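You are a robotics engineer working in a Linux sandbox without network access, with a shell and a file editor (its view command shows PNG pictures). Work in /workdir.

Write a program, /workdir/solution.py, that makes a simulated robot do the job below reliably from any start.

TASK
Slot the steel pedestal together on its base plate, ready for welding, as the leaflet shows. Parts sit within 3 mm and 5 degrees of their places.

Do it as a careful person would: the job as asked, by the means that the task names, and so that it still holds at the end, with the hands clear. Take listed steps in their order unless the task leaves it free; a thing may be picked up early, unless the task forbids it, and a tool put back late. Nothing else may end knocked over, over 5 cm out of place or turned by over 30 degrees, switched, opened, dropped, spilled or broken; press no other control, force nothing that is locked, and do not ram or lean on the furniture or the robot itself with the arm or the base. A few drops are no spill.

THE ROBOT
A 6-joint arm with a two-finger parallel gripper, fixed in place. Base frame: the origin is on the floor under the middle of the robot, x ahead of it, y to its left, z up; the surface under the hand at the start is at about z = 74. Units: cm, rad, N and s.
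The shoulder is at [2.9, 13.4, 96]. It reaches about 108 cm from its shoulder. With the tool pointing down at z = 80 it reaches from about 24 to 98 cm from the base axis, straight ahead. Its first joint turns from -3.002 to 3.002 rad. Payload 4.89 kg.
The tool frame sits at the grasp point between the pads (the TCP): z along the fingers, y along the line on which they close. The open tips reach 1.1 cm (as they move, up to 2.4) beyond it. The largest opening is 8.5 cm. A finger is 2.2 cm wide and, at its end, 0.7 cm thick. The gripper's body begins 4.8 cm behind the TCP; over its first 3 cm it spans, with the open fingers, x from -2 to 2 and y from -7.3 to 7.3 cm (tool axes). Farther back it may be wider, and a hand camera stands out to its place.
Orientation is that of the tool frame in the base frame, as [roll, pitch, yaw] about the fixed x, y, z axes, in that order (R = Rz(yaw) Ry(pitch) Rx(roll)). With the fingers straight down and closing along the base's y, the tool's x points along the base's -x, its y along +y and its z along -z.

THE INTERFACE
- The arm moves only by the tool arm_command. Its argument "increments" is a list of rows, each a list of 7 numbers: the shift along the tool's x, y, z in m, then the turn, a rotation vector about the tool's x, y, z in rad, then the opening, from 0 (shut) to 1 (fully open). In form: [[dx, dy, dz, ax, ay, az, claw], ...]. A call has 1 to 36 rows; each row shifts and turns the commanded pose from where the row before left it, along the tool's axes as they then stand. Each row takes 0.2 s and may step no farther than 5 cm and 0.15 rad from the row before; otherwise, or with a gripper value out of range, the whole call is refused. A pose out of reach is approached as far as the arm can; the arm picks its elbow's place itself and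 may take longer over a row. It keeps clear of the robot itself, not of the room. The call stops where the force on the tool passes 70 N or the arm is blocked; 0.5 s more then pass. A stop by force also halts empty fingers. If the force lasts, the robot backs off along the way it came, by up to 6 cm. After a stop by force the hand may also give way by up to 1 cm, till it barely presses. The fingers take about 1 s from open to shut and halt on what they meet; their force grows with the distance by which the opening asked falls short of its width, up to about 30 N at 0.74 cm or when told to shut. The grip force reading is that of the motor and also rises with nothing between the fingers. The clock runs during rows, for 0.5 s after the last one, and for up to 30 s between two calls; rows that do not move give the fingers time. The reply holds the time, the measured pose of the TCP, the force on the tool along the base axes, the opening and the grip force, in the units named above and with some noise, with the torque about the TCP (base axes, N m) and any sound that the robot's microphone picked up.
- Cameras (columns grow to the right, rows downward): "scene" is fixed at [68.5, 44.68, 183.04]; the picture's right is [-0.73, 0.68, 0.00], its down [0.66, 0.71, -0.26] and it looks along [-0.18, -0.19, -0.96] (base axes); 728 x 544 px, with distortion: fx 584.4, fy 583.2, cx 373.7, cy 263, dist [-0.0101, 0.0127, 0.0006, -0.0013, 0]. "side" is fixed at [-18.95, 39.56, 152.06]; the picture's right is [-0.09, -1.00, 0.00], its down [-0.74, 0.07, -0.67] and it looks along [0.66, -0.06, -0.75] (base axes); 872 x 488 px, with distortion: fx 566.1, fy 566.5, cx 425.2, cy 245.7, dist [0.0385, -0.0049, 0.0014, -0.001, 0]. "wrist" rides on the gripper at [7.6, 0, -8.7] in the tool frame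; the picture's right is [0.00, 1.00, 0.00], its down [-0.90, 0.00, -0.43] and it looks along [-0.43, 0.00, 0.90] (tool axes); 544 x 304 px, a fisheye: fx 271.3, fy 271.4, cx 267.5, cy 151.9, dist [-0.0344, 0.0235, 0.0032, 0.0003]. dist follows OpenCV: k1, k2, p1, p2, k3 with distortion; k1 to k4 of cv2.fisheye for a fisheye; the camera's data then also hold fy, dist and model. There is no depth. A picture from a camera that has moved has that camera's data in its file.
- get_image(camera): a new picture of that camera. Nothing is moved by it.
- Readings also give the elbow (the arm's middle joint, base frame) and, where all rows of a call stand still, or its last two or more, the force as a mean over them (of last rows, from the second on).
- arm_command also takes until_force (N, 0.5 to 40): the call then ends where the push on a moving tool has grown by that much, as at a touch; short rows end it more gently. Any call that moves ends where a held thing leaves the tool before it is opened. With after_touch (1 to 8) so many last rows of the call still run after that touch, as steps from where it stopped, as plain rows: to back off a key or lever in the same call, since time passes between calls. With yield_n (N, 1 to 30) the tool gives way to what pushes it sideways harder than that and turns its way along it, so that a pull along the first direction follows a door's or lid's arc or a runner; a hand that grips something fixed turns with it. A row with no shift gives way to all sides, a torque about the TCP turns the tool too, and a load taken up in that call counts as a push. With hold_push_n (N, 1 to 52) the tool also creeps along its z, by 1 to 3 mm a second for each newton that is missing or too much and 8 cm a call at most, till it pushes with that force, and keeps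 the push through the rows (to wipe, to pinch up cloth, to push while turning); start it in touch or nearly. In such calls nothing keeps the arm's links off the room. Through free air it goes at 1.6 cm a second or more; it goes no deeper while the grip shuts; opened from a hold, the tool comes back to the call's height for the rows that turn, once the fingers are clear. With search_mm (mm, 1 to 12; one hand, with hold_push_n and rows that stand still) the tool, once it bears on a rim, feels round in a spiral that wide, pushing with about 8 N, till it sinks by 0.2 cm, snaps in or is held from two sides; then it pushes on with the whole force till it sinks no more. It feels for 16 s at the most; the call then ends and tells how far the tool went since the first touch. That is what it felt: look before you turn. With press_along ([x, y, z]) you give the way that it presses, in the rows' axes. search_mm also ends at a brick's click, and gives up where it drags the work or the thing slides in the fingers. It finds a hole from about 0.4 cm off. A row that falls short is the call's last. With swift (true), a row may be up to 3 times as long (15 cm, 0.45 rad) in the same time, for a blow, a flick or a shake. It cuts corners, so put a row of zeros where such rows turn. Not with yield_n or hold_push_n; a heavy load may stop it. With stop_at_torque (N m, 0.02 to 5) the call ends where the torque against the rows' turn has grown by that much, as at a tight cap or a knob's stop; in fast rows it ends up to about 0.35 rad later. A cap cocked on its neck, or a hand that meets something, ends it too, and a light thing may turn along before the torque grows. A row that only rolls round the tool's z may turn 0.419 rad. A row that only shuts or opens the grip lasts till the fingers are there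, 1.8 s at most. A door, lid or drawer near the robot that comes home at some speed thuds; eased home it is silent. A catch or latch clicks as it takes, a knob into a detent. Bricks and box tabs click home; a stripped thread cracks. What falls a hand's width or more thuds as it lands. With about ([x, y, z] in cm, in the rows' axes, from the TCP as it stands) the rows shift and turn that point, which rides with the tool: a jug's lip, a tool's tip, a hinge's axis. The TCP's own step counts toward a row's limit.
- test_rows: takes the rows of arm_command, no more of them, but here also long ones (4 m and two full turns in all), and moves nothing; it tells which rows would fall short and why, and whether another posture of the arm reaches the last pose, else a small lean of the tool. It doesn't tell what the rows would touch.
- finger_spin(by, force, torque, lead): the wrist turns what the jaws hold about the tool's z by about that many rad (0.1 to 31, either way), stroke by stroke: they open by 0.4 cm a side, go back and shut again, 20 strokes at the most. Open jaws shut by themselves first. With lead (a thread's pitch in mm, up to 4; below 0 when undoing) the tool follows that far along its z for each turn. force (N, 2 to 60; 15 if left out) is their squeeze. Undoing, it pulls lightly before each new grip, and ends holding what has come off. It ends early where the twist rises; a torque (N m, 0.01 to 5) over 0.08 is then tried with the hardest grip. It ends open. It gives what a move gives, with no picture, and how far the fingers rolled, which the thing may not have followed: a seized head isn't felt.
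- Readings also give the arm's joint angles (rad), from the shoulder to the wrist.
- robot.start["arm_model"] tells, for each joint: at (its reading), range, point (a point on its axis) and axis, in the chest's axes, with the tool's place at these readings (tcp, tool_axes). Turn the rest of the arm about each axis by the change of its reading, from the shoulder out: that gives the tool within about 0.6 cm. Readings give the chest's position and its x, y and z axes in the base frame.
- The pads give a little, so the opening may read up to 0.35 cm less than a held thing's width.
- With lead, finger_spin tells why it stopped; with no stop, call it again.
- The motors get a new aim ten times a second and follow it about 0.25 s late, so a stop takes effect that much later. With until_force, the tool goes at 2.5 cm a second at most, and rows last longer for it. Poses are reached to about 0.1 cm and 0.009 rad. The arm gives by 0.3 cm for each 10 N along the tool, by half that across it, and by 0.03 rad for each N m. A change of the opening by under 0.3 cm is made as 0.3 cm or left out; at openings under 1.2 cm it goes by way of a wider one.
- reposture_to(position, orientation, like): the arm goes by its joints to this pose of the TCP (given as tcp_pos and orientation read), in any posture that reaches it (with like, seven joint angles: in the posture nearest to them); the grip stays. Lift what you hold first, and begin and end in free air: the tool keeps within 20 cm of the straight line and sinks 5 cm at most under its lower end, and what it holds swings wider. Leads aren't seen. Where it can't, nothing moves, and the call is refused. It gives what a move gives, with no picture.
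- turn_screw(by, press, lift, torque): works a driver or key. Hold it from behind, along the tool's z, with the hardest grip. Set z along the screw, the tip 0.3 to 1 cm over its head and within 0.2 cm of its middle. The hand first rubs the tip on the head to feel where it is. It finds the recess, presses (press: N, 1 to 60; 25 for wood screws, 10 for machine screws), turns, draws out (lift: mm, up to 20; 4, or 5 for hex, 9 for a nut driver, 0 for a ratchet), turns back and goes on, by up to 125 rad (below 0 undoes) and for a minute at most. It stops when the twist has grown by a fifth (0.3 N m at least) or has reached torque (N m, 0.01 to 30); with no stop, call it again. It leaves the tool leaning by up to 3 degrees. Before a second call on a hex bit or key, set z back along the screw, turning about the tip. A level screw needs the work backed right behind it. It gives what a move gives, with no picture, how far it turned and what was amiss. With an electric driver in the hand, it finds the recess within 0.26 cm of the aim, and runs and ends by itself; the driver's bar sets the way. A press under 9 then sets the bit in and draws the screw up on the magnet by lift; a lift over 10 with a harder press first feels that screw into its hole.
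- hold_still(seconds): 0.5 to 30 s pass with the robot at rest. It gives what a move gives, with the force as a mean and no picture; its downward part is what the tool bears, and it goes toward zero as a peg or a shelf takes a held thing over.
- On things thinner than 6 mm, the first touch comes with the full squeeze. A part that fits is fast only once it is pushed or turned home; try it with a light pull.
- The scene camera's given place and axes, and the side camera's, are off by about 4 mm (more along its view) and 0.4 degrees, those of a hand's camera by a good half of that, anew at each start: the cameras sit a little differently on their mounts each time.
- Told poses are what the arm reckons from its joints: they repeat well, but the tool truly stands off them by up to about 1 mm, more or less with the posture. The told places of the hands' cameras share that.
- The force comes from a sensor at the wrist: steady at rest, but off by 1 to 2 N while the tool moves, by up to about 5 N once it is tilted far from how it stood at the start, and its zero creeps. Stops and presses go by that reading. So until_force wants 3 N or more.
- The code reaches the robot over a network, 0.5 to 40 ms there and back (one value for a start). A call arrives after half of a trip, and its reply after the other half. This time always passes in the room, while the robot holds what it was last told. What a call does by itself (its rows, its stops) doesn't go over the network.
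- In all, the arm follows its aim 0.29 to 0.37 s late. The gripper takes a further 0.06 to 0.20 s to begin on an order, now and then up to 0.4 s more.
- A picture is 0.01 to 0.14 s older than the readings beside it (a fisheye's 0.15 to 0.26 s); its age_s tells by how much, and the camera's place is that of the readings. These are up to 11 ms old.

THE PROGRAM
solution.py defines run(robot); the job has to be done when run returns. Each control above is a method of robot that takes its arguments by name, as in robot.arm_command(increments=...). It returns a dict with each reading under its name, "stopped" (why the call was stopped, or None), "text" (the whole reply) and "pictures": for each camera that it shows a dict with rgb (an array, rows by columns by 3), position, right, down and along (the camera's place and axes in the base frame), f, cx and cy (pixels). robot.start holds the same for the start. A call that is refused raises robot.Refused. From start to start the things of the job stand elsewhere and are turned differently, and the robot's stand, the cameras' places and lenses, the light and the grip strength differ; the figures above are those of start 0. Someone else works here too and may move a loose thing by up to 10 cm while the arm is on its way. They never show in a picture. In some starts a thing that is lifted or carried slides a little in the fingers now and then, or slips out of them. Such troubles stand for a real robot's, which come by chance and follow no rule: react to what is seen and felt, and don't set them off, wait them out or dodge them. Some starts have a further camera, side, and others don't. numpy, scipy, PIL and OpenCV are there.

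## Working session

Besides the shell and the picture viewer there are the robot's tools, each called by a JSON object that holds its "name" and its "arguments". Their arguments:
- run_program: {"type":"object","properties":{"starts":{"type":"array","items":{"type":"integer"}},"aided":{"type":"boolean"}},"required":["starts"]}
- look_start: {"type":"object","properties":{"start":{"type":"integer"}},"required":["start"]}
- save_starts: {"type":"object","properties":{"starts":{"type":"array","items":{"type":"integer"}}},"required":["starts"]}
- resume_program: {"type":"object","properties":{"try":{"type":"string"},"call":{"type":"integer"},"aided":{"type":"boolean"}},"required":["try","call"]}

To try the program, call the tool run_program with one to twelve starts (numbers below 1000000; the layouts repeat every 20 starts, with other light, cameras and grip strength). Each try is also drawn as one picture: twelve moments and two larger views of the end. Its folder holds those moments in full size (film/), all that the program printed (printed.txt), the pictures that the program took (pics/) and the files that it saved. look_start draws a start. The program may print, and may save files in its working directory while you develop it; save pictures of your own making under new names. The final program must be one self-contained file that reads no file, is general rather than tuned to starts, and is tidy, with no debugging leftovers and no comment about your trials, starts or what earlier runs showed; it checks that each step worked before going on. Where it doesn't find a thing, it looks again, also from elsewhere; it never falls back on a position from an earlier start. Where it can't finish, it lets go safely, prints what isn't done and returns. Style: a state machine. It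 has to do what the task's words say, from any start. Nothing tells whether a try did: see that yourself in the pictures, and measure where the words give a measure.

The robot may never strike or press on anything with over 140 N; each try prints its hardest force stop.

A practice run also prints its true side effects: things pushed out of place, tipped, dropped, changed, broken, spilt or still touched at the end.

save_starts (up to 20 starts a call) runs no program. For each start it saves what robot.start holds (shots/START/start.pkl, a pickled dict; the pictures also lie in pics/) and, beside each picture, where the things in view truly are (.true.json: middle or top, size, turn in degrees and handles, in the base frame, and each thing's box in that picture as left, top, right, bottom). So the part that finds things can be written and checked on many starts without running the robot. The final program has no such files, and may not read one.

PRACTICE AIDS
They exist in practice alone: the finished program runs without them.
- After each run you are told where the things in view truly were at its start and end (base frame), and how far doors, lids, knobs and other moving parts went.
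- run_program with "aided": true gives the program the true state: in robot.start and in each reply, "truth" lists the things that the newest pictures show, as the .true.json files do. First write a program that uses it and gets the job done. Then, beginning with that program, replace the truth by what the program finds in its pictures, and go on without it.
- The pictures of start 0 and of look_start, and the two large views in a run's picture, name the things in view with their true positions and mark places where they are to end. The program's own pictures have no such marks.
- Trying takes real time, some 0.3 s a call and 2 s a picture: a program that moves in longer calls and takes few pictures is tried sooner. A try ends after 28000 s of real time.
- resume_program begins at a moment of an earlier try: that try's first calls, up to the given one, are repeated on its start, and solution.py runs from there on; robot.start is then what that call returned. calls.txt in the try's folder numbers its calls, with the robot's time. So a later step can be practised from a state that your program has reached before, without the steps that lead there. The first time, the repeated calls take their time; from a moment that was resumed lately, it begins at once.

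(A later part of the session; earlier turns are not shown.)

{"name": "run_program", "arguments": {"starts": [125,126,127,128,129,130,131,132,133,134,135,136], "aided": true}}

```text
start 125: the program ran to its end; ended at 753 s after 434 calls; force stops 0; side effects: none; picture: runs/042_start125/film.png
truly, at the start (base frame, cm): long web middle [38.2, 60.8, 77.7], turned -45.0 degrees; long web middle [34.6, 57.3, 77.7], turned -45.0 degrees; cross rib middle [75.3, 23.7, 76.9], turned -45.0 degrees; cross rib middle [71.8, 20.2, 76.9], turned -45.0 degrees; cross rib middle [68.2, 16.6, 76.9], turned -45.0 degrees; end plate middle [26.2, 55.9, 77.4], turned -45.0 degrees; end plate middle [33.2, 48.8, 77.4], turned -45.0 degrees; slotted top plate middle [66.1, 7.4, 76.6], turned -45.0 degrees; wide bush middle [80.5, 27.2, 75.2], turned -40.0 degrees; wide bush middle [54.1, 8.4, 75.2], turned -90.0 degrees; lifting lug middle [22.3, 50.6, 76.8], turned -45.0 degrees; lifting lug middle [27.9, 44.9, 76.8], turned -45.0 degrees; corner boss middle [92.9, 15.3, 75.2], turned -144.0 degrees; corner boss middle [62.8, 1.9, 75.2], turned 26.0 degrees; corner boss middle [88.7, 20.9, 75.2], turned -19.0 degrees; corner boss middle [78.9, -0.7, 75.2], turned -141.0 degrees
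truly, at the end (base frame, cm): long web middle [51.6, 34.6, 77.3], turned -45.0 degrees; long web middle [54.5, 37.5, 77.3], turned -45.0 degrees; cross rib middle [49.1, 39.9, 77.5], turned 45.0 degrees; cross rib middle [53.0, 36.1, 77.5], turned 45.0 degrees; cross rib middle [56.9, 32.2, 77.5], turned 45.0 degrees; end plate middle [58.5, 30.6, 77.0], turned -135.0 degrees; end plate middle [47.5, 41.6, 77.0], turned -135.0 degrees; slotted top plate middle [53.0, 36.1, 80.2], turned -45.0 degrees; wide bush middle [51.1, 38.0, 80.8], turned -31.0 degrees; wide bush middle [55.0, 34.1, 80.8], turned -66.0 degrees; lifting lug middle [58.0, 31.1, 81.9], turned -135.0 degrees; lifting lug middle [48.1, 41.0, 81.9], turned -135.0 degrees; corner boss middle [42.1, 39.6, 75.3], turned -115.0 degrees; corner boss middle [49.4, 47.0, 75.3], turned 70.0 degrees; corner boss middle [64.0, 32.4, 75.3], turned -9.0 degrees; corner boss middle [56.6, 25.2, 75.3], turned -81.0 degrees
END real 992 s; calls 434 pics 88 left []

start 126: the program ran to its end; ended at 750 s after 433 calls; force stops 0; side effects: none; picture: runs/042_start126/film.png
truly, at the start (base frame, cm): long web middle [31.1, 60.8, 77.7], turned -45.0 degrees; long web middle [27.6, 57.3, 77.7], turned -45.0 degrees; cross rib middle [68.2, 23.7, 76.9], turned -45.0 degrees; cross rib middle [64.7, 20.2, 76.9], turned -45.0 degrees; cross rib middle [61.2, 16.6, 76.9], turned -45.0 degrees; end plate middle [19.1, 55.9, 77.4], turned -45.0 degrees; end plate middle [26.2, 48.8, 77.4], turned -45.0 degrees; slotted top plate middle [59.0, 7.4, 76.6], turned -45.0 degrees; wide bush middle [80.5, 2.2, 75.2], turned 57.0 degrees; wide bush middle [70.5, 30.3, 75.2], turned -144.0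 degrees; lifting lug middle [15.2, 50.6, 76.8], turned -45.0 degrees; lifting lug middle [20.9, 44.9, 76.8], turned -45.0 degrees; corner boss middle [77.2, 30.3, 75.2], turned -113.0 degrees; corner boss middle [81.6, 20.4, 75.2], turned 40.0 degrees; corner boss middle [55.4, 25.0, 75.2], turned -33.0 degrees; corner boss middle [82.0, -3.2, 75.2], turned 33.0 degrees
truly, at the end (base frame, cm): long web middle [44.5, 34.7, 77.3], turned -45.0 degrees; long web middle [47.4, 37.5, 77.3], turned -45.0 degrees; cross rib middle [42.1, 40.0, 77.5], turned 45.0 degrees; cross rib middle [46.0, 36.1, 77.5], turned 45.0 degrees; cross rib middle [49.9, 32.2, 77.5], turned 45.0 degrees; end plate middle [51.5, 30.6, 77.0], turned -135.0 degrees; end plate middle [40.5, 41.6, 77.0], turned -135.0 degrees; slotted top plate middle [46.0, 36.1, 80.2], turned -45.0 degrees; wide bush middle [48.0, 34.2, 80.8], turned 86.0 degrees; wide bush middle [44.1, 38.0, 80.8], turned -124.0 degrees; lifting lug middle [50.9, 31.2, 81.9], turned -135.0 degrees; lifting lug middle [41.0, 41.1, 81.9], turned -135.0 degrees; corner boss middle [42.3, 47.1, 75.3], turned -83.0 degrees; corner boss middle [35.0, 39.7, 75.3], turned 74.0 degrees; corner boss middle [49.5, 25.1, 75.3], turned 27.0 degrees; corner boss middle [57.0, 32.5, 75.3], turned 63.0 degrees
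END real 935 s; calls 433 pics 88 left []

start 127: the program ran to its end; ended at 876 s after 520 calls; force stops 0; side effects: none; picture: runs/042_start127/film.png
truly, at the start (base frame, cm): long web middle [34.6, 57.3, 77.7], turned -45.0 degrees; long web middle [31.1, 53.7, 77.7], turned -45.0 degrees; cross rib middle [71.8, 20.2, 76.9], turned -45.0 degrees; cross rib middle [68.2, 16.6, 76.9], turned -45.0 degrees; cross rib middle [64.7, 13.1, 76.9], turned -45.0 degrees; end plate middle [22.6, 52.3, 77.4], turned -45.0 degrees; end plate middle [29.7, 45.3, 77.4], turned -45.0 degrees; slotted top plate middle [62.6, 3.9, 76.6], turned -45.0 degrees; wide bush middle [84.6, 5.2, 75.2], turned 136.0 degrees; wide bush middle [37.3, 24.3, 75.2], turned -55.0 degrees; lifting lug middle [18.7, 47.0, 76.8], turned -45.0 degrees; lifting lug middle [24.4, 41.4, 76.8], turned -45.0 degrees; corner boss middle [84.7, 22.1, 75.2], turned -147.0 degrees; corner boss middle [88.7, 0.0, 75.2], turned 146.0 degrees; corner boss middle [46.4, 11.8, 75.2], turned -7.0 degrees; corner boss middle [46.0, 20.3, 75.2], turned -55.0 degrees
truly, at the end (base frame, cm): long web middle [48.1, 31.1, 77.3], turned -45.0 degrees; long web middle [50.9, 34.0, 77.3], turned -45.0 degrees; cross rib middle [45.6, 36.4, 77.5], turned 45.0 degrees; cross rib middle [49.5, 32.6, 77.5], turned 45.0 degrees; cross rib middle [53.4, 28.6, 77.5], turned 45.0 degrees; end plate middle [55.0, 27.1, 77.0], turned -135.0 degrees; end plate middle [44.0, 38.0, 77.0], turned -135.0 degrees; slotted top plate middle [49.5, 32.6, 80.2], turned -45.0 degrees; wide bush middle [51.4, 30.6, 80.8], turned 166.0 degrees; wide bush middle [47.6, 34.5, 80.8], turned -45.0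 degrees; lifting lug middle [54.4, 27.6, 81.9], turned -135.0 degrees; lifting lug middle [44.5, 37.5, 81.9], turned -135.0 degrees; corner boss middle [53.1, 21.6, 75.3], turned -112.0 degrees; corner boss middle [38.5, 36.2, 75.3], turned -172.0 degrees; corner boss middle [45.8, 43.5, 75.3], turned 38.0 degrees; corner boss middle [60.5, 28.9, 75.3], turned -48.0 degrees
END real 1128 s; calls 520 pics 96 left []

start 128: the program ran to its end; ended at 1790 s after 857 calls; force stops 0; side effects: none; picture: runs/042_start128/film.png
truly, at the start (base frame, cm): long web middle [27.6, 71.4, 77.7], turned -45.0 degrees; long web middle [24.0, 67.9, 77.7], turned -45.0 degrees; cross rib middle [64.7, 34.3, 76.9], turned -45.0 degrees; cross rib middle [61.2, 30.8, 76.9], turned -45.0 degrees; cross rib middle [57.6, 27.2, 76.9], turned -45.0 degrees; end plate middle [15.6, 66.5, 77.4], turned -45.0 degrees; end plate middle [22.6, 59.4, 77.4], turned -45.0 degrees; slotted top plate middle [55.5, 18.0, 76.6], turned -45.0 degrees; wide bush middle [84.9, 16.8, 75.2], turned 91.0 degrees; wide bush middle [68.7, 37.0, 75.2], turned -24.0 degrees; lifting lug middle [11.7, 61.2, 76.8], turned -45.0 degrees; lifting lug middle [17.3, 55.5, 76.8], turned -45.0 degrees; corner boss middle [63.6, 47.0, 75.2], turned 98.0 degrees; corner boss middle [42.6, 21.9, 75.2], turned 92.0 degrees; corner boss middle [67.0, 8.2, 75.2], turned -118.0 degrees; corner boss middle [77.8, 31.0, 75.2], turned -131.0 degrees
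truly, at the end (base frame, cm): long web middle [41.0, 45.3, 77.3], turned -45.0 degrees; long web middle [43.9, 48.1, 77.3], turned 135.0 degrees; cross rib middle [38.6, 50.6, 77.5], turned 45.0 degrees; cross rib middle [42.4, 46.7, 77.5], turned 45.0 degrees; cross rib middle [46.3, 42.8, 77.5], turned 45.0 degrees; end plate middle [47.9, 41.1, 77.0], turned -135.0 degrees; end plate middle [36.9, 52.1, 77.0], turned -135.0 degrees; slotted top plate middle [42.5, 46.6, 80.2], turned -45.0 degrees; wide bush middle [44.4, 44.7, 80.8], turned 121.0 degrees; wide bush middle [40.6, 48.6, 80.8], turned -6.0 degrees; lifting lug middle [47.4, 41.7, 81.9], turned -135.0 degrees; lifting lug middle [37.5, 51.6, 81.9], turned -135.0 degrees; corner boss middle [31.5, 50.3, 75.3], turned 118.0 degrees; corner boss middle [46.1, 35.6, 75.3], turned 112.0 degrees; corner boss middle [53.4, 43.0, 75.3], turned -78.0 degrees; corner boss middle [38.9, 57.6, 75.3], turned -87.0 degrees
END real 2335 s; calls 857 pics 160 left []

start 129: the program ran to its end; ended at 787 s after 434 calls; force stops 0; side effects: none; picture: runs/042_start129/film.png
truly, at the start (base frame, cm): long web middle [41.7, 71.4, 77.7], turned -45.0 degrees; long web middle [38.2, 67.9, 77.7], turned -45.0 degrees; cross rib middle [78.8, 34.3, 76.9], turned -45.0 degrees; cross rib middle [75.3, 30.8, 76.9], turned -45.0 degrees; cross rib middle [71.8, 27.2, 76.9], turned -45.0 degrees; end plate middle [29.7, 66.5, 77.4], turned -45.0 degrees; end plate middle [36.8, 59.4, 77.4], turned -45.0 degrees; slotted top plate middle [69.6, 18.0, 76.6], turned -45.0 degrees; wide bush middle [80.8, 41.4, 75.2], turned -162.0 degrees; wide bush middle [91.3, 43.9, 75.2], turned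 -61.0 degrees; lifting lug middle [25.8, 61.2, 76.8], turned -45.0 degrees; lifting lug middle [31.5, 55.5, 76.8], turned -45.0 degrees; corner boss middle [87.9, 11.6, 75.2], turned -46.0 degrees; corner boss middle [65.4, 34.9, 75.2], turned 75.0 degrees; corner boss middle [46.0, 40.8, 75.2], turned -162.0 degrees; corner boss middle [65.6, 11.3, 75.2], turned -23.0 degrees
truly, at the end (base frame, cm): long web middle [55.2, 45.2, 77.3], turned -45.0 degrees; long web middle [58.0, 48.1, 77.3], turned -45.0 degrees; cross rib middle [52.7, 50.6, 77.5], turned 45.0 degrees; cross rib middle [56.6, 46.6, 77.5], turned 45.0 degrees; cross rib middle [60.5, 42.8, 77.5], turned 45.0 degrees; end plate middle [62.1, 41.2, 77.0], turned -135.0 degrees; end plate middle [51.0, 52.2, 77.0], turned -135.0 degrees; slotted top plate middle [56.6, 46.7, 80.2], turned -45.0 degrees; wide bush middle [54.7, 48.6, 80.8], turned -141.0 degrees; wide bush middle [58.5, 44.8, 80.8], turned -49.0 degrees; lifting lug middle [61.5, 41.7, 81.9], turned -135.0 degrees; lifting lug middle [51.6, 51.6, 81.9], turned -135.0 degrees; corner boss middle [67.6, 43.1, 75.3], turned -15.0 degrees; corner boss middle [52.9, 57.6, 75.3], turned 137.0 degrees; corner boss middle [45.6, 50.3, 75.3], turned -157.0 degrees; corner boss middle [60.2, 35.7, 75.3], turned 26.0 degrees
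END real 998 s; calls 434 pics 93 left []

start 130: the program ran to its end; ended at 1137 s after 640 calls; force stops 0; side effects: none; picture: runs/042_start130/film.png
truly, at the start (base frame, cm): long web middle [20.5, 71.4, 77.7], turned -45.0 degrees; long web middle [17.0, 67.9, 77.7], turned -45.0 degrees; cross rib middle [57.6, 34.3, 76.9], turned -45.0 degrees; cross rib middle [54.1, 30.8, 76.9], turned -45.0 degrees; cross rib middle [50.6, 27.2, 76.9], turned -45.0 degrees; end plate middle [8.5, 66.5, 77.4], turned -45.0 degrees; end plate middle [15.5, 59.4, 77.4], turned -45.0 degrees; slotted top plate middle [48.4, 18.0, 76.6], turned -45.0 degrees; wide bush middle [57.4, 39.9, 75.2], turned 112.0 degrees; wide bush middle [63.4, 34.3, 75.2], turned -30.0 degrees; lifting lug middle [4.6, 61.2, 76.8], turned -45.0 degrees; lifting lug middle [10.2, 55.5, 76.8], turned -45.0 degrees; corner boss middle [73.8, 42.0, 75.2], turned 26.0 degrees; corner boss middle [70.4, 28.8, 75.2], turned 170.0 degrees; corner boss middle [60.4, 7.9, 75.2], turned -5.0 degrees; corner boss middle [45.1, 11.4, 75.2], turned 92.0 degrees
truly, at the end (base frame, cm): long web middle [33.9, 45.3, 77.3], turned -45.0 degrees; long web middle [36.8, 48.1, 77.3], turned -45.0 degrees; cross rib middle [31.4, 50.6, 77.5], turned 45.0 degrees; cross rib middle [35.4, 46.7, 77.5], turned 45.0 degrees; cross rib middle [39.2, 42.8, 77.5], turned 45.0 degrees; end plate middle [40.8, 41.2, 77.0], turned -135.0 degrees; end plate middle [29.8, 52.2, 77.0], turned -135.0 degrees; slotted top plate middle [35.3, 46.7, 80.2], turned -45.0 degrees; wide bush middle [33.4, 48.7, 80.8], turned 166.0 degrees; wide bush middle [37.3, 44.8, 80.8], turned -10.0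 degrees; lifting lug middle [40.3, 41.8, 81.9], turned -135.0 degrees; lifting lug middle [30.4, 51.6, 81.9], turned -135.0 degrees; corner boss middle [46.3, 43.1, 75.3], turned 41.0 degrees; corner boss middle [31.7, 57.6, 75.3], turned -159.0 degrees; corner boss middle [39.0, 35.7, 75.3], turned 44.0 degrees; corner boss middle [24.4, 50.3, 75.3], turned 111.0 degrees
END real 1482 s; calls 640 pics 126 left []

start 131: the program ran to its end; ended at 816 s after 450 calls; force stops 0; side effects: none; picture: runs/042_start131/film.png
truly, at the start (base frame, cm): long web middle [34.6, 64.4, 77.7], turned -45.0 degrees; long web middle [31.1, 60.8, 77.7], turned -45.0 degrees; cross rib middle [71.8, 27.2, 76.9], turned -45.0 degrees; cross rib middle [68.2, 23.7, 76.9], turned -45.0 degrees; cross rib middle [64.7, 20.2, 76.9], turned -45.0 degrees; end plate middle [22.6, 59.4, 77.4], turned -45.0 degrees; end plate middle [29.7, 52.3, 77.4], turned -45.0 degrees; slotted top plate middle [62.6, 11.0, 76.6], turned -45.0 degrees; wide bush middle [51.1, 22.2, 75.2], turned -156.0 degrees; wide bush middle [58.9, 3.3, 75.2], turned -115.0 degrees; lifting lug middle [18.7, 54.1, 76.8], turned -45.0 degrees; lifting lug middle [24.4, 48.4, 76.8], turned -45.0 degrees; corner boss middle [83.9, 8.0, 75.2], turned -53.0 degrees; corner boss middle [91.3, 16.5, 75.2], turned 132.0 degrees; corner boss middle [44.5, 28.6, 75.2], turned -124.0 degrees; corner boss middle [63.7, 31.6, 75.2], turned 110.0 degrees
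truly, at the end (base frame, cm): long web middle [48.1, 38.2, 77.3], turned -45.0 degrees; long web middle [50.9, 41.0, 77.3], turned -45.0 degrees; cross rib middle [45.6, 43.5, 77.5], turned 45.0 degrees; cross rib middle [49.5, 39.6, 77.5], turned 45.0 degrees; cross rib middle [53.4, 35.7, 77.5], turned 45.0 degrees; end plate middle [55.0, 34.1, 77.0], turned -135.0 degrees; end plate middle [44.0, 45.1, 77.0], turned -135.0 degrees; slotted top plate middle [49.5, 39.6, 80.2], turned -45.0 degrees; wide bush middle [47.6, 41.5, 80.8], turned -138.0 degrees; wide bush middle [51.5, 37.6, 80.8], turned -74.0 degrees; lifting lug middle [54.5, 34.7, 81.9], turned -135.0 degrees; lifting lug middle [44.5, 44.6, 81.9], turned -135.0 degrees; corner boss middle [53.1, 28.7, 75.3], turned -5.0 degrees; corner boss middle [60.5, 36.0, 75.3], turned 154.0 degrees; corner boss middle [38.6, 43.2, 75.3], turned -107.0 degrees; corner boss middle [45.9, 50.6, 75.3], turned -160.0 degrees
END real 1077 s; calls 450 pics 97 left []

start 132: the program ran to its end; ended at 515 s after 229 calls; force stops 0; side effects: none; picture: runs/042_start132/film.png
truly, at the start (base frame, cm): long web middle [27.6, 64.4, 77.7], turned -45.0 degrees; long web middle [24.0, 60.8, 77.7], turned -45.0 degrees; cross rib middle [64.7, 27.2, 76.9], turned -45.0 degrees; cross rib middle [61.2, 23.7, 76.9], turned -45.0 degrees; cross rib middle [57.6, 20.2, 76.9], turned -45.0 degrees; end plate middle [15.5, 59.4, 77.4], turned -45.0 degrees; end plate middle [22.6, 52.3, 77.4], turned -45.0 degrees; slotted top plate middle [55.5, 11.0, 76.6], turned -45.0 degrees; wide bush middle [46.3, 9.8, 75.2], turned 89.0 degrees; wide bush middle [38.7, 26.7, 75.2], turned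 -48.0 degrees; lifting lug middle [11.7, 54.1, 76.8], turned -45.0 degrees; lifting lug middle [17.3, 48.4, 76.8], turned -45.0 degrees; corner boss middle [72.4, 30.6, 75.2], turned 7.0 degrees; corner boss middle [78.4, 26.6, 75.2], turned 49.0 degrees; corner boss middle [56.6, 41.6, 75.2], turned 156.0 degrees; corner boss middle [54.1, 1.6, 75.2], turned 30.0 degrees
truly, at the end (base frame, cm): long web middle [41.0, 38.2, 77.3], turned -45.0 degrees; long web middle [43.8, 41.1, 77.3], turned -45.0 degrees; cross rib middle [42.5, 39.6, 77.5], turned 45.0 degrees; cross rib middle [46.3, 35.8, 77.5], turned 45.0 degrees; cross rib middle [50.9, 27.3, 74.2], turned 44.0 degrees; end plate middle [15.5, 59.4, 77.4], turned -45.0 degrees; end plate middle [22.6, 52.3, 77.4], turned -45.0 degrees; slotted top plate middle [55.5, 11.0, 76.6], turned -45.0 degrees; wide bush middle [46.3, 9.8, 75.2], turned 89.0 degrees; wide bush middle [32.5, 29.8, 75.2], turned -40.0 degrees; lifting lug middle [11.7, 54.1, 76.8], turned -45.0 degrees; lifting lug middle [17.3, 48.4, 76.8], turned -45.0 degrees; corner boss middle [72.4, 30.6, 75.2], turned 7.0 degrees; corner boss middle [78.4, 26.6, 75.2], turned 49.0 degrees; corner boss middle [56.6, 41.6, 75.2], turned 156.0 degrees; corner boss middle [54.1, 1.6, 75.2], turned 30.0 degrees
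END real 714 s; calls 229 pics 73 left ['cross rib', 'end plate', 'end plate', 'top plate', 'wide bush', 'wide bush', 'lifting lug

start 133: the program ran to its end; ended at 1185 s after 635 calls; force stops 0; side effects: none; picture: runs/042_start133/film.png
truly, at the start (base frame, cm): long web middle [31.1, 60.8, 77.7], turned -45.0 degrees; long web middle [27.6, 57.3, 77.7], turned -45.0 degrees; cross rib middle [68.2, 23.7, 76.9], turned -45.0 degrees; cross rib middle [64.7, 20.2, 76.9], turned -45.0 degrees; cross rib middle [61.2, 16.6, 76.9], turned -45.0 degrees; end plate middle [19.1, 55.9, 77.4], turned -45.0 degrees; end plate middle [26.2, 48.8, 77.4], turned -45.0 degrees; slotted top plate middle [59.0, 7.4, 76.6], turned -45.0 degrees; wide bush middle [76.5, 3.4, 75.2], turned -115.0 degrees; wide bush middle [63.6, -5.8, 75.2], turned 50.0 degrees; lifting lug middle [15.2, 50.6, 76.8], turned -45.0 degrees; lifting lug middle [20.9, 44.9, 76.8], turned -45.0 degrees; corner boss middle [58.6, 37.8, 75.2], turned 174.0 degrees; corner boss middle [82.7, 33.3, 75.2], turned -7.0 degrees; corner boss middle [70.9, 29.8, 75.2], turned 46.0 degrees; corner boss middle [89.1, 17.1, 75.2], turned -11.0 degrees
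truly, at the end (base frame, cm): long web middle [44.6, 34.7, 77.3], turned 135.0 degrees; long web middle [47.4, 37.5, 77.3], turned -45.0 degrees; cross rib middle [42.1, 40.0, 77.5], turned 45.0 degrees; cross rib middle [46.0, 36.1, 77.5], turned 45.0 degrees; cross rib middle [49.9, 32.2, 77.5], turned 45.0 degrees; end plate middle [51.5, 30.6, 77.0], turned -135.0 degrees; end plate middle [40.5, 41.6, 77.0], turned -135.0 degrees; slotted top plate middle [46.0, 36.1, 80.2], turned -45.0 degrees; wide bush middle [44.1, 38.1, 80.8], turned -74.0 degrees; wide bush middle [47.9, 34.2, 80.8], turned 89.0 degrees; lifting lug middle [51.0, 31.1, 81.9], turned -135.0 degrees; lifting lug middle [41.0, 41.0, 81.9], turned -135.0 degrees; corner boss middle [57.0, 32.5, 75.3], turned 174.0 degrees; corner boss middle [42.4, 47.1, 75.3], turned 21.0 degrees; corner boss middle [49.6, 25.1, 75.3], turned 72.0 degrees; corner boss middle [35.0, 39.7, 75.3], turned 21.0 degrees
END real 1532 s; calls 635 pics 106 left []

start 134: the program ran to its end; ended at 866 s after 503 calls; force stops 0; side effects: none; picture: runs/042_start134/film.png
truly, at the start (base frame, cm): long web middle [31.1, 75.0, 77.7], turned -45.0 degrees; long web middle [27.6, 71.4, 77.7], turned -45.0 degrees; cross rib middle [68.2, 37.8, 76.9], turned -45.0 degrees; cross rib middle [64.7, 34.3, 76.9], turned -45.0 degrees; cross rib middle [61.2, 30.8, 76.9], turned -45.0 degrees; end plate middle [19.1, 70.0, 77.4], turned -45.0 degrees; end plate middle [26.2, 62.9, 77.4], turned -45.0 degrees; slotted top plate middle [59.0, 21.6, 76.6], turned -45.0 degrees; wide bush middle [69.2, 8.6, 75.2], turned -105.0 degrees; wide bush middle [58.1, 39.9, 75.2], turned -17.0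 degrees; lifting lug middle [15.2, 64.7, 76.8], turned -45.0 degrees; lifting lug middle [20.8, 59.0, 76.8], turned -45.0 degrees; corner boss middle [71.5, 14.3, 75.2], turned 1.0 degrees; corner boss middle [63.7, 52.6, 75.2], turned 108.0 degrees; corner boss middle [84.3, 40.7, 75.2], turned -59.0 degrees; corner boss middle [88.7, 22.7, 75.2], turned 88.0 degrees
truly, at the end (base frame, cm): long web middle [44.5, 48.8, 77.3], turned -45.0 degrees; long web middle [47.4, 51.7, 77.3], turned -45.0 degrees; cross rib middle [42.1, 54.1, 77.5], turned 45.0 degrees; cross rib middle [45.9, 50.2, 77.5], turned 45.0 degrees; cross rib middle [49.9, 46.3, 77.5], turned 45.0 degrees; end plate middle [51.5, 44.7, 77.0], turned -135.0 degrees; end plate middle [40.5, 55.7, 77.0], turned -135.0 degrees; slotted top plate middle [45.9, 50.2, 80.2], turned -45.0 degrees; wide bush middle [47.9, 48.2, 80.8], turned -64.0 degrees; wide bush middle [44.0, 52.1, 80.8], turned 3.0 degrees; lifting lug middle [50.9, 45.2, 81.9], turned -135.0 degrees; lifting lug middle [41.0, 55.1, 81.9], turned -135.0 degrees; corner boss middle [35.0, 53.8, 75.3], turned 51.0 degrees; corner boss middle [57.0, 46.6, 75.3], turned 108.0 degrees; corner boss middle [49.5, 39.2, 75.3], turned -59.0 degrees; corner boss middle [42.4, 61.2, 75.3], turned 136.0 degrees
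END real 1084 s; calls 503 pics 98 left []

start 135: the program ran to its end; ended at 804 s after 456 calls; force stops 0; side effects: none; picture: runs/042_start135/film.png
truly, at the start (base frame, cm): long web middle [20.5, 71.4, 77.7], turned -45.0 degrees; long web middle [17.0, 67.9, 77.7], turned -45.0 degrees; cross rib middle [57.6, 34.3, 76.9], turned -45.0 degrees; cross rib middle [54.1, 30.8, 76.9], turned -45.0 degrees; cross rib middle [50.6, 27.2, 76.9], turned -45.0 degrees; end plate middle [8.5, 66.5, 77.4], turned -45.0 degrees; end plate middle [15.5, 59.4, 77.4], turned -45.0 degrees; slotted top plate middle [48.4, 18.0, 76.6], turned -45.0 degrees; wide bush middle [53.5, 53.8, 75.2], turned -19.0 degrees; wide bush middle [79.5, 30.0, 75.2], turned 18.0 degrees; lifting lug middle [4.6, 61.2, 76.8], turned -45.0 degrees; lifting lug middle [10.2, 55.5, 76.8], turned -45.0 degrees; corner boss middle [49.0, 6.8, 75.2], turned -113.0 degrees; corner boss middle [69.3, 14.2, 75.2], turned 1.0 degrees; corner boss middle [35.5, 31.0, 75.2], turned -64.0 degrees; corner boss middle [74.4, 31.0, 75.2], turned -144.0 degrees
truly, at the end (base frame, cm): long web middle [33.9, 45.2, 77.3], turned -45.0 degrees; long web middle [36.8, 48.1, 77.3], turned -45.0 degrees; cross rib middle [31.5, 50.5, 77.5], turned 45.0 degrees; cross rib middle [35.3, 46.7, 77.5], turned 45.0 degrees; cross rib middle [39.2, 42.8, 77.5], turned 45.0 degrees; end plate middle [40.9, 41.2, 77.0], turned -135.0 degrees; end plate middle [29.8, 52.2, 77.0], turned -135.0 degrees; slotted top plate middle [35.4, 46.6, 80.2], turned -45.0 degrees; wide bush middle [37.3, 44.7, 80.8], turned -13.0 degrees; wide bush middle [33.4, 48.6, 80.8], turned 46.0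 degrees; lifting lug middle [40.3, 41.7, 81.9], turned -135.0 degrees; lifting lug middle [30.4, 51.6, 81.9], turned -135.0 degrees; corner boss middle [39.0, 35.7, 75.3], turned -73.0 degrees; corner boss middle [31.7, 57.7, 75.3], turned 51.0 degrees; corner boss middle [24.4, 50.3, 75.3], turned -42.0 degrees; corner boss middle [46.3, 43.1, 75.3], turned -124.0 degrees
END real 986 s; calls 456 pics 98 left []

start 136: the program ran to its end; ended at 945 s after 520 calls; force stops 0; side effects: none; picture: runs/042_start136/film.png
truly, at the start (base frame, cm): long web middle [24.0, 75.0, 77.7], turned -45.0 degrees; long web middle [20.5, 71.4, 77.7], turned -45.0 degrees; cross rib middle [61.2, 37.8, 76.9], turned -45.0 degrees; cross rib middle [57.6, 34.3, 76.9], turned -45.0 degrees; cross rib middle [54.1, 30.8, 76.9], turned -45.0 degrees; end plate middle [12.0, 70.0, 77.4], turned -45.0 degrees; end plate middle [19.1, 62.9, 77.4], turned -45.0 degrees; slotted top plate middle [52.0, 21.6, 76.6], turned -45.0 degrees; wide bush middle [48.7, 14.3, 75.2], turned -60.0 degrees; wide bush middle [79.8, 42.1, 75.2], turned 115.0 degrees; lifting lug middle [8.1, 64.7, 76.8], turned -45.0 degrees; lifting lug middle [13.8, 59.0, 76.8], turned -45.0 degrees; corner boss middle [73.2, 16.4, 75.2], turned 136.0 degrees; corner boss middle [74.2, 34.3, 75.2], turned -65.0 degrees; corner boss middle [55.7, 48.6, 75.2], turned 152.0 degrees; corner boss middle [70.6, 19.9, 75.2], turned 24.0 degrees
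truly, at the end (base frame, cm): long web middle [37.5, 48.8, 77.3], turned -45.0 degrees; long web middle [40.3, 51.6, 77.3], turned -45.0 degrees; cross rib middle [35.0, 54.1, 77.5], turned 45.0 degrees; cross rib middle [38.9, 50.2, 77.5], turned 45.0 degrees; cross rib middle [42.8, 46.3, 77.5], turned 45.0 degrees; end plate middle [44.4, 44.7, 77.0], turned -135.0 degrees; end plate middle [33.4, 55.7, 77.0], turned -135.0 degrees; slotted top plate middle [38.9, 50.2, 80.2], turned -45.0 degrees; wide bush middle [37.0, 52.2, 80.8], turned -21.0 degrees; wide bush middle [40.9, 48.3, 80.8], turned 137.0 degrees; lifting lug middle [43.8, 45.2, 81.9], turned -135.0 degrees; lifting lug middle [33.9, 55.2, 81.9], turned -135.0 degrees; corner boss middle [42.5, 39.3, 75.3], turned -176.0 degrees; corner boss middle [35.3, 61.2, 75.3], turned -22.0 degrees; corner boss middle [49.9, 46.6, 75.3], turned 154.0 degrees; corner boss middle [27.9, 53.8, 75.3], turned 16.0 degrees
END real 1199 s; calls 520 pics 109 left []
```

```bash
cd /workdir; python3 sm.py 042 | cut -c1-200 | grep -v "  plan\|test_rows" | head -90; grep -n "== \|trouble\|find \|plan " runs/042_start132/full.txt | sed -n '/cross rib/,$p' | cut -c1-220 | tail -75
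```

```text
##### 042_start125 w1 w1 r1 r1 r1 p1 p1 p1 b1 b1 l1 l1 b1 b2 b1 b1 | scans 3 exam 6 base [] maxF 3.2 left []
##### 042_start126 w1 w1 r1 r1 r1 p1 p1 p1 b1 b1 l1 l1 b1 b2 b1 b1 | scans 3 exam 6 base [] maxF 12.7 left []
##### 042_start127 w1 w1 r1 r1 r1 p1 p1 p1 b1 b15[-0.18,-0.08] l1 l1 b1 b1 b2 b1 | scans 8 exam 7 base [] maxF 9.8 left []
##### 042_start128 w30(sl2.48)[-0.63,-0.59]FAIL w1 w3[0.12,0.04] r1 r1 r1 p1 p2 p1 b2 b1 l1 l1 b1 b1 b1 b1 | scans 4 exam 24 base ['([0.09, -0.02], -0.2)'] maxF 11.4 left []
  74 trouble: stopped in row 9: the held thing left the tool; the commanded pose is now the mea
  80   found long web [-14.97, 5.09, 1.51] [-168.5, -2.5, 88.9] err [0.15, 0.05, -0.05] tilt 90
  89 trouble: stopped in row 21: the held thing left the tool; the commanded pose is now the me
  95   found long web [31.63, -10.15, 3.1] [179.0, -0.0, 90.0] err [0.07, -0.0, -0.04] tilt 90
  105 trouble: stopped in row 4: the held thing left the tool; the commanded pose is now the mea
  111   found long web [31.65, -10.09, 3.1] [178.8, -0.0, 90.0] err [0.05, -0.06, -0.04] tilt 90
  120 trouble: stopped in row 16: the held thing left the tool; the commanded pose is now the me
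  126   found long web [40.92, -6.58, 2.62] [89.7, 7.4, 94.0] err [0.12, -0.03, -0.06] tilt 94
  182 == put_aside long web call 287 t=575.3 w=0.41
  193   found long web [0.84, -10.53, 0.2] [-179.7, 0.0, 90.0] err [0.1, 0.04, -0.04] tilt 90
  208   found long web [0.85, -11.33, 0.2] [-179.7, 0.0, 90.0] err [0.1, -0.01, -0.04] tilt 90
  215 trouble: the part is not between the fingers
  221   found long web [0.85, -10.38, 0.2] [-179.0, 0.0, 90.0] err [0.1, 0.03, -0.04] tilt 90
  236   found long web [0.87, -11.03, 0.2] [179.6, 0.0, 90.0] err [0.08, -0.03, -0.04] tilt 90
  243 trouble: the part is not between the fingers
  254   found long web [0.86, -11.02, 0.2] [179.7, -0.0, 90.0] err [0.09, -0.04, -0.04] tilt 90
  261 trouble: the part is not between the fingers
  272   found long web [1.02, -10.69, 0.2] [176.1, -0.0, 90.0] err [0.13, -0.01, -0.04] tilt 90
  279 trouble: the part is not between the fingers
  290   found long web [0.91, -10.31, 0.2] [-179.9, -0.0, 90.0] err [0.11, 0.03, -0.04] tilt 90
  305   found long web [8.68, -10.34, 0.2] [-180.0, 0.0, 90.0] err [0.11, -0.08, -0.04] tilt 90
  322   found long web [40.28, 1.78, 1.6] [89.9, 0.0, 90.0] err [0.13, 0.02, -0.04] tilt 90
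##### 042_start129 w1 w1 r1 r1 r1 p1 p1 p1 b1 b1 l1 l1 b1 b1 b1 b1 | scans 8 exam 6 base [] maxF 12.1 left []
##### 042_start130 w1 w1 r1 r1 r1(sl0.46) p1 p1 p1 b1 b1 l1 l1 b1 b1 b6[0.04,-0.12] b24[0.03,-0.01] | scans 10 exam 15 base [] maxF 3.4 left []
  250 trouble: stopped in row 6: the held thing left the tool; the commanded pose is now the mea
  261   found wide bush [22.05, 13.47, 1.25] [3.7, 0.0, -180.0] err [-0.01, 0.04, -0.08] tilt 180
  278   found wide bush [24.68, 4.13, 2.62] [-42.7, 0.0, 90.0] err [0.11, -0.17, -0.05] tilt 90
  295   found wide bush [24.51, -0.47, 2.65] [-3.5, 0.0, 0.0] err [-0.0, 0.05, -0.08] tilt 0
  304 trouble: stopped in row 12: the held thing left the tool; the commanded pose is now the me
  345   found wide bush [3.98, -9.16, 1.25] [0.6, -0.0, 0.0] err [0.01, -0.01, -0.08] tilt 0
##### 042_start131 w1 w1 r1 r1(sl2.01) r1 p1 p1 p1 b1(sl0.38) b1 l1(sl0.83) l1 b1 b1(sl0.42) b1 b1 | scans 8 exam 7 base [] maxF 2.6 left []
  124 trouble: stopped in row 8: the held thing left the tool; the commanded pose is now the mea
  130   found cross rib [21.99, -2.37, 3.9] [16.7, -0.0, -0.0] err [0.07, 0.1, -0.02] tilt 0
##### 042_start132 w1 w1 r1 r1 | scans 14 exam 11 base [] maxF 2.4 left ['cross rib', 'end plate', 'end plate', 'top plate', 'w
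  129 trouble: stopped in row 15: the held thing left the tool; the commanded pose is now the me
  163   found cross rib [14.14, -1.79, 0.82] [74.7, 3.0, 100.2] err [-0.18, -0.08, -0.08] tilt 101
  178   found cross rib [14.78, -2.66, 0.2] [89.2, 0.0, 90.0] err [-0.18, -0.13, -0.06] tilt 90
  179   NO PLAN
##### 042_start133 w2 w0(sl3.74)FAIL w30(sl1.98)[0.05,-0.31]FAIL w1 r1 r1 r1 p1 p1 p1 b1 b1 l1 l1 b1 b1 b1 b1 | scans 6 exam 9 base [] maxF 7.2 left []
  143 == put_aside long web call 233 t=417.8 w=0.38
  154   found long web [2.91, -13.78, 3.2] [0.3, -0.0, -0.0] err [0.03, -0.12, -0.04] tilt 0
  163 trouble: stopped in row 5: the held thing left the tool; the commanded pose is now the mea
  169   found long web [2.64, -9.54, 0.71] [-179.9, -0.1, 79.4] err [0.08, -0.04, -0.06] tilt 80
  186   found long web [31.5, -9.29, 3.1] [-179.8, -0.0, 90.0] err [0.07, -0.05, -0.04] tilt 90
##### 042_start134 w1 w1 r1 r1(sl0.33) r1(sl0.44) p1 p1 p1 b1 b1(sl0.25) l1 l1(sl0.4) b3[0.06,-0.1] b1 b1 b2 | scans 5 exam 8 base [] maxF 12.5 left []
  272 trouble: stopped in row 6: the held thing left the tool; the commanded pose is now the mea
  278   found lifting lug [-22.24, -8.83, 1.6] [168.2, -0.0, 90.0] err [-0.06, 0.0, 0.01] tilt 90
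  295   found lifting lug [-18.03, -6.51, 1.6] [89.9, -0.0, 90.0] err [-0.1, 0.02, 0.01] tilt 90
##### 042_start135 w1 w1 r1 r1 r1 p1 p1 p1 b1 b3[0.07,-0.13] l1 l1 b1 b1 b1 b1 | scans 9 exam 7 base [] maxF 3.1 left []
  386 trouble: stopped in row 4: the held thing left the tool; the commanded pose is now the mea
  392   found corner boss [11.27, -11.0, 1.25] [-0.0, -0.0, -0.0] err [-0.15, -0.02, -0.01] tilt 0
##### 042_start136 w1 w1 r1 r5(sl0.2)[0.04,0.09] r1 p1 p1 p1 b1 b1 l1 l1 b1 b1 b1 b1 | scans 7 exam 11 base [] maxF 12.7 left []
  390 trouble: stopped in row 12: the held thing left the tool; the commanded pose is now the me
  412   found corner boss [21.51, -1.38, 2.37] [149.7, -0.0, 90.0] err [-0.08, 0.25, 0.02] tilt 90
  430   found corner boss [24.6, -0.49, 2.65] [-0.0, -0.0, 0.0] err [-0.12, 0.28, -0.06] tilt 0
121:     plan ('cross rib [24.5, -3.0, 2.9] ypr [0.0, 0.0, 0.0]', ('', 'pick', '[24.5, -3.0, 4.6] lean 0 twist 52', 'w', 0.4, 'tips', [0.0, 0.0, -3.2], 'to', 'cross rib [5.5, -0.0, 3.5] ypr [90.0, 0.0, 0.0]', '[5.5, -0.0
122:== approach cross rib call 114 t=222.4 w=1.27
125:== grasp cross rib call 116 t=229.7 w=1.88
127:== carry cross rib call 122 t=238.2 w=0.4
129:trouble: stopped in row 15: the held thing left the tool; the commanded pose is now the measured one
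130:== recover cross rib call 123 t=241.7 w=0.0
131:== examine  call 125 t=244.7 w=1.01 lead 1.00 [8.0, -0.4, 0.7]
135:     find ('cross rib', [8.0, -0.4, 0.7], None, 'TRUE-exp [5.93, -1.46, 2.54] at [13.96, -1.87, 0.74] yaw 30.0 tilt 101')
136:== examine  call 131 t=252.1 w=8.51 lead 1.00 [24.5, -3.0, 0.4]
140:     find ('cross rib', [24.5, -3.0, 0.4], None, 'TRUE-exp [-0.07, 4.95, 4.94] at [24.43, 1.95, 2.84] yaw -45.0 tilt 0')
141:== scan  call 137 t=283.3 w=8.51 lead 0.62 [2.0, 5.0, 0.7]
144:== scan  call 139 t=311.9 w=8.51 lead 0.62 [0.0, 0.0, 3.5]
147:== scan  call 141 t=318.9 w=8.51 lead 0.62 [0.0, 0.0, 6.2]
150:== scan  call 143 t=321.0 w=8.51 lead 0.60 [2.0, -13.0, 0.7]
153:== scan  call 145 t=324.0 w=8.51 lead 0.59 [24.0, 5.0, 0.7]
156:== scan  call 147 t=327.7 w=8.51 lead 0.59 [24.5, 2.0, 5.4]
159:== examine  call 149 t=330.3 w=8.51 lead 0.58 [14.1, -1.8, 0.7]
163:     find ('cross rib', [14.1, -1.8, 0.7], 'cross rib [14.14, -1.79, 0.82] ypr [74.7, 3.0, 100.2]', 'TRUE-exp [-0.18, -0.08, -0.08] at [13.96, -1.87, 0.74] yaw 30.0 tilt 101')
164:     plan ('cross rib [14.14, -1.79, 0.82] ypr [74.7, 3.0, 100.2]', ('shove', 'pick', '[15.9, 4.8, 2.9] lean 0 twist -11', 'w', 0, 'tips', [6.8, 0.02, -2.5], 'to', 'cross rib [12.82, -6.61, 0.82] ypr [74.7, 3.0, 100.
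165:== approach cross rib call 155 t=338.4 w=8.51
168:== shove cross rib call 157 t=356.0 w=0.0
174:== examine  call 162 t=366.7 w=0.0 lead 1.00 [12.8, -6.6, 0.0]
178:     find ('cross rib', [12.8, -6.6, 0.0], 'cross rib [14.78, -2.66, 0.2] ypr [89.2, 0.0, 90.0]', 'TRUE-exp [-0.18, -0.13, -0.06] at [14.6, -2.79, 0.14] yaw 44.0 tilt 90')
179:     plan ('cross rib [14.78, -2.66, 0.2] ypr [89.2, 0.0, 90.0]', None)
180:     plan ('cross rib [24.5, 2.0, 2.9] ypr [0.0, 0.0, 0.0]', ('', 'pick', '[24.5, 2.0, 4.6] lean 0 twist 55', 'w', 0.4, 'tips', [0.0, 0.0, -3.2], 'to', 'cross rib [5.5, -0.0, 3.5] ypr [90.0, 0.0, 0.0]', '[5.5, -0.0, 
181:== approach cross rib call 169 t=374.7 w=8.51
184:== grasp cross rib call 171 t=404.4 w=1.96
186:== carry cross rib call 178 t=413.9 w=0.4
189:== insert cross rib call 180 t=418.2 w=0.4
193:== release cross rib call 184 t=432.4 w=0.4
196:== inspect  call 186 t=435.4 w=1.27
199:     plan ('cross rib [14.78, -2.66, 0.2] ypr [89.2, 0.0, 90.0]', None)
200:     plan ('cross rib [24.5, 7.0, 2.9] ypr [0.0, 0.0, 0.0]', ('', 'pick', '[24.5, 7.0, 4.6] lean 0 twist 58', 'w', 0.4, 'tips', [0.0, 0.0, -3.2], 'to', 'cross rib [0.0, -0.0, 3.5] ypr [90.0, 0.0, 0.0]', '[-0.0, -0.0,
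201:== approach cross rib call 189 t=436.6 w=1.27
204:== grasp cross rib call 191 t=442.5 w=1.88
206:== carry cross rib call 196 t=450.0 w=0.4
209:== insert cross rib call 198 t=454.6 w=0.4
213:== release cross rib call 206 t=471.9 w=0.4
216:== inspect  call 208 t=475.1 w=1.27
219:     plan ('cross rib [14.78, -2.66, 0.2] ypr [89.2, 0.0, 90.0]', None)
220:== approach wide bush call 211 t=476.3 w=1.27
223:== grasp wide bush call 213 t=482.2 w=4.01
225:== carry wide bush call 218 t=489.7 w=2.49
226:== set_down wide bush call 219 t=493.0 w=2.49
228:== release wide bush call 220 t=498.2 w=2.49
231:== examine  call 222 t=501.0 w=3.4 lead 1.00 [0.0, -14.0, 0.0]
235:     find ('wide bush', [0.0, -14.0, 0.0], 'wide bush [-0.03, -13.92, 1.25] ypr [1.0, -0.0, -0.0]', 'TRUE-exp [-0.14, -0.12, -0.11] at [-0.17, -14.04, 1.14] yaw -40.0 tilt 0')
236:     plan ('cross rib [14.78, -2.66, 0.2] ypr [89.2, 0.0, 90.0]', None)
237:== finish  call 228 t=508.4 w=8.51
```

```bash
cd /workdir && cat src/p3_parts.py | sed -n 1,150p; sed -n 1,93p src/p2_find.py | grep -n "RACK\|BASE\|WALL\|BENCH" 
```

```text
# ---------------------------------------------------------------- the parts

UPRIGHT, LYING, UPSIDE_DOWN = 0.0, QUARTER, np.pi    # the ways to rest, as tilts about a part's x
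FULL_OPENING = 8.5


def finger_reach(opening):
    """How far the fingertips stand beyond the TCP: they swing forward as they close."""
    return 2.4 - 5.715 + np.sqrt(5.715 ** 2 - (opening / 2 - 0.6) ** 2)


@dataclass(eq=False)
class Grip:
    tips: np.ndarray         # where the fingertips end up, with the tool's axes, in the part's frame
    width: float
    cost: float = 0.0
    shallow: bool = False    # it holds only if the tips go right down to what the part lies on
    tight: bool = False      # the fingers open as little as they can

    @property
    def hand(self):
        return self.tips @ pose_of(z=-finger_reach(self.width))

    @property
    def opening(self):
        return self.width + (0.7 if self.tight else 1.0 if self.shallow else 1.5)


@dataclass(eq=False)
class Kind:
    name: str
    edges: np.ndarray
    rests: tuple
    grips: list
    seats: list
    stores: list
    depth: float             # how far it sinks into its opening
    spins: int = 2           # in how many positions round its z it looks the same

    def __post_init__(self):
        self.low, self.high = self.edges[:, :3].min(0), self.edges[:, :3].max(0)
        self.centre = (self.low + self.high) / 2
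        self.turns = np.array([pose_of(yaw=2 * np.pi * i / self.spins) for i in range(self.spins)])

    @property
    def channels(self):
        return (bright_metal, brass) if self is BOSS else (bright_metal,)

    def resting(self, rest, slant=0.0, toward=0.0):
        """Its pose when it rests that way on the bench, over the origin; with a slant it leans on something."""
        pose = pose_of(roll=slant) @ pose_of(yaw=toward, roll=rest) @ pose_of(*-self.centre)
        return shifted(pose, z=-carried(pose, self.edges[:, :3])[:, 2].min())

    def standing(self):
        """Poses in which it may stand on its end or on a corner."""
        if self in RINGS:
            return [self.resting(0.7)]
        return [self.resting(self.rests[-1], -QUARTER, QUARTER), self.resting(UPRIGHT, 0.5, QUARTER)]

    def leaning(self):
        """Poses in which it may be propped up on another thing."""
        if self in RINGS:
            return [self.resting(1.1), self.resting(2.4)]
        slants = [*product((-0.45, -0.85), np.arange(4) * QUARTER), (-1.2, 0)]
        return [self.resting(self.rests[-1], *slant) for slant in slants]

    def outline(self, pose):
        """The edges of the faces that look upward in that pose, and so are lighter than the rest."""
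        face, beyond = self.edges[:, 3:6] @ pose[2, :3], self.edges[:, 6:] @ pose[2, :3]
        return self.edges[(face > 0.45) & (face - beyond > 0.35)]


def plate(name, right_half, spans, seats, stores, depth, holes=()):
    """An upright plate, from the corners of its right half going up.

    It is pinched from above or aslant. Lying flat, it is taken by its edges at one of the spans (x, height).
    """
    corners = right_half + [(-x, z) for x, z in right_half[::-1]]
    edges = placed(pose_of(y=-0.2, roll=QUARTER), slab(corners, 0.4, holes))
    length, height = np.ptp(corners, axis=0)
    pinch = min(3.2, height - 0.8)
    grips = [Grip(hand_at(x, 0, -reach, 0), 0.4, abs(x) / 3 + (pinch - reach) / 2)
             for x in (0, -length / 5, length / 5) for reach in (pinch, 1.6)]
    grips += [Grip(hand_at(0, 0, -height / 2, 0, lean) @ pose_of(z=0.8), 0.4, 2.0) for lean in (-0.85, 0.85)]
    across = [(x, -span / 2, 0, span) for x, span in spans]
    if length < 7:
        across.append((0, edges[:, 2].mean(), QUARTER, length))
    grips += [Grip(pose_of(x, 0, z, roll=-QUARTER) @ hand_at(0, 0, -0.18, heading + flip), span,
                   abs(x) / 5 + heading / 4, shallow=True)
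              for x, z, heading, span in across for flip in (0, np.pi)]
    return Kind(name, edges, (UPRIGHT, LYING), grips, seats, stores, depth)


def ring(name, radius, spigot, bore, seats):
    """A bored head on a spigot. Lying on its side, it is posed with its y upward."""
    flanks = [(side * (radius if z > -1.6 else spigot), 0, z, 0, 1, 0, side, 0, 0)
              for side in (-1, 1) for z in np.arange(-0.1, -2.5, -0.2)]
    top, end, hole = circle(0, 0, radius - 0.03), circle(0, 0, spigot), circle(0, 0, bore, hole=True)
    edges = np.vstack([both_ways(top, underside(top, 1.6), underside(end, 2.5)), hole, underside(hole, 2.5), flanks])
    width = 2 * radius
    from_above = [Grip(hand_at(0, 0, -reach, 0), width, 2.4 * (1.35 - reach)) for reach in (1.35, 1.05, 0.8)]
    from_below = [Grip(hand_at(0, 0, -0.3, 0, np.pi), width)]
    from_the_side = [Grip(hand_at(0.55, 0, -0.8, 0, QUARTER), width),
                     Grip(hand_at(0.55, 0, -1.25, 0, QUARTER) @ pose_of(yaw=QUARTER), 2.5, 0.5)]
    grips = [replace(grip, tips=grip.tips @ pose_of(yaw=flip) @ pose_of(x), cost=grip.cost + abs(x))
             for grip in from_above + from_below + from_the_side for flip in (0, np.pi) for x in (0, -0.5, 0.5)]
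    grips += [Grip(hand_at(0, 0, 0, 0, lean) @ pose_of(z=1.35 - abs(lean)), width, abs(lean))
              for lean in (-0.3, 0.2, 0.4)]
    grips += [Grip(hand_at(radius - 0.92, 0, z, 0, lean) @ pose_of(yaw=flip), width)
              for z, lean in ((-1.4, QUARTER / 2), (-0.88, 3 * QUARTER / 2)) for flip in (0, np.pi)]
    return Kind(name, edges, (UPRIGHT, LYING, UPSIDE_DOWN), grips, seats, [], 0.9, spins=36)


WEB = plate("long web",
            [(2, -5), (2, -5.9), (4, -5.9), (4, -5), (7.5, -5), (7.5, 0), (5.72, 0), (5.72, -2.5), (5.28, -2.5),
             (5.28, 0), (3.55, 0), (3.55, 0.5), (1.95, 0.5), (1.95, 0), (0.22, 0), (0.22, -2.5)],
            [(0, 5), (-5.6, 5), (5.6, 5)],
            [pose_of(0, y, 6.0) for y in (2, -2)], [pose_of(-28, y, 6.4) for y in (2, 7)], 0.9)
RIB = plate("cross rib", [(1.78, -5), (1.78, -2.5), (2.22, -2.5), (2.22, -5), (5.5, -5), (5.5, -3.75), (2.9, 0)],
            [(0, 5), (-2, 5), (2, 5)],
            [pose_of(x, 0, 6.0, QUARTER) for x in (0, -5.5, 5.5)], [pose_of(24.5, y, 5.4) for y in (-3, 2, 7)], 5.0)
END_PLATE = plate("end plate", [(1, -5.9), (1, -5), (2.9, -5), (2.9, 0)], [(0, 5.9), (-2.3, 5), (2.3, 5)],
                  [pose_of(x, 0, 6.0, QUARTER) for x in (7.77, -7.77)], [pose_of(x, -5, 6.4) for x in (-23, -33)], 0.9)
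TOP_PLATE = Kind("top plate",
                 slab(rectangle(0, 0, 17, 5.6), 0.5,
                      [slot(x, y, 1.63, 0.43) for x in (-2.75, 2.75) for y in (-2, 2)]
                      + [slot(x, 0, 0.43, 1.64) for x in (-7, 7)]
                      + [circle(x, 0, 0.87, hole=True) for x in (-2.75, 2.75)]),
                 (UPRIGHT,),
                 [Grip(hand_at(x, 0, -reach, 0), 5.6, abs(x) / 2 - reach, reach < 0.5)
                  for x in (1.7, -1.7, 3.8, -3.8, 7, -7) for reach in (1.05, 0.48)],
                 [pose_of(0, 0, 6.5)], [pose_of(29.5, -11, 2.9)], 0.5)
BUSH = ring("wide bush", 1.25, 0.83, 0.5, [pose_of(x, 0, 8.1) for x in (-2.75, 2.75)])
LUG = plate("lifting lug",
            [(0.8, -3.8), (0.8, -3.3), (1.5, -3.3)]
            + [(1.5 * np.cos(a), 1.5 * np.sin(a) - 1.5) for a in np.radians(np.arange(0, 90, 12))], [(0, 3.8)],
            [pose_of(x, 0, 9.8, QUARTER) for x in (7, -7)], [pose_of(x, -11.5, 4.7) for x in (-24, -32)], 0.5,
            [circle(0, -1.5, 0.62, hole=True)])
BOSS = ring("corner boss", 1.0, 0.66, 0.4, [pose_of(x, y, 2.6) for x, y in CORNERS])
ORDER, RINGS = (WEB, RIB, END_PLATE, TOP_PLATE, BUSH, LUG, BOSS), (BUSH, BOSS)


@dataclass(eq=False)
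class Part:
    kind: Kind
    pose: np.ndarray

    @property
5:BENCH_HEIGHT, BENCH = 74.0, (0.0, 12.0, 120.0, 70.0)
6:BASE_TOP, RACK_TOP = 1.0, 1.4
7:BASE = (0.0, 0.0, 24.0, 14.0)
8:RACKS = ((-28.0, -3.0, 21.0, 25.0), (29.5, -3.0, 24.0, 25.0))
10:BASE_RIM = polygon(rectangle(*BASE), 1.0)
11:BASE_OUTLINE = np.vstack([BASE_RIM] + [circle(x, y, 0.72, hole=True) for x, y in CORNERS]
29:BENCH_BOX, BASE_BOX = block(0, 0, 400, 400, 0), block(*BASE, BASE_TOP)
30:WALL_BOXES = [(pose_of(-112), np.array([50, 200, 200])),
32:RACK_BOXES = ([block(*rack, RACK_TOP) for rack in RACKS] + [block(x, -11, 1.2, 5.0, 2.4) for x in (24, 35)]
37:    return (abs(point[:2] - np.array(BENCH[:2])) < np.array(BENCH[2:]) / 2 - margin).all()
51:    ground = grid(xs, ys, BASE_TOP)
59:                          for x, y, length, width in (BASE, *RACKS)], 0)
```

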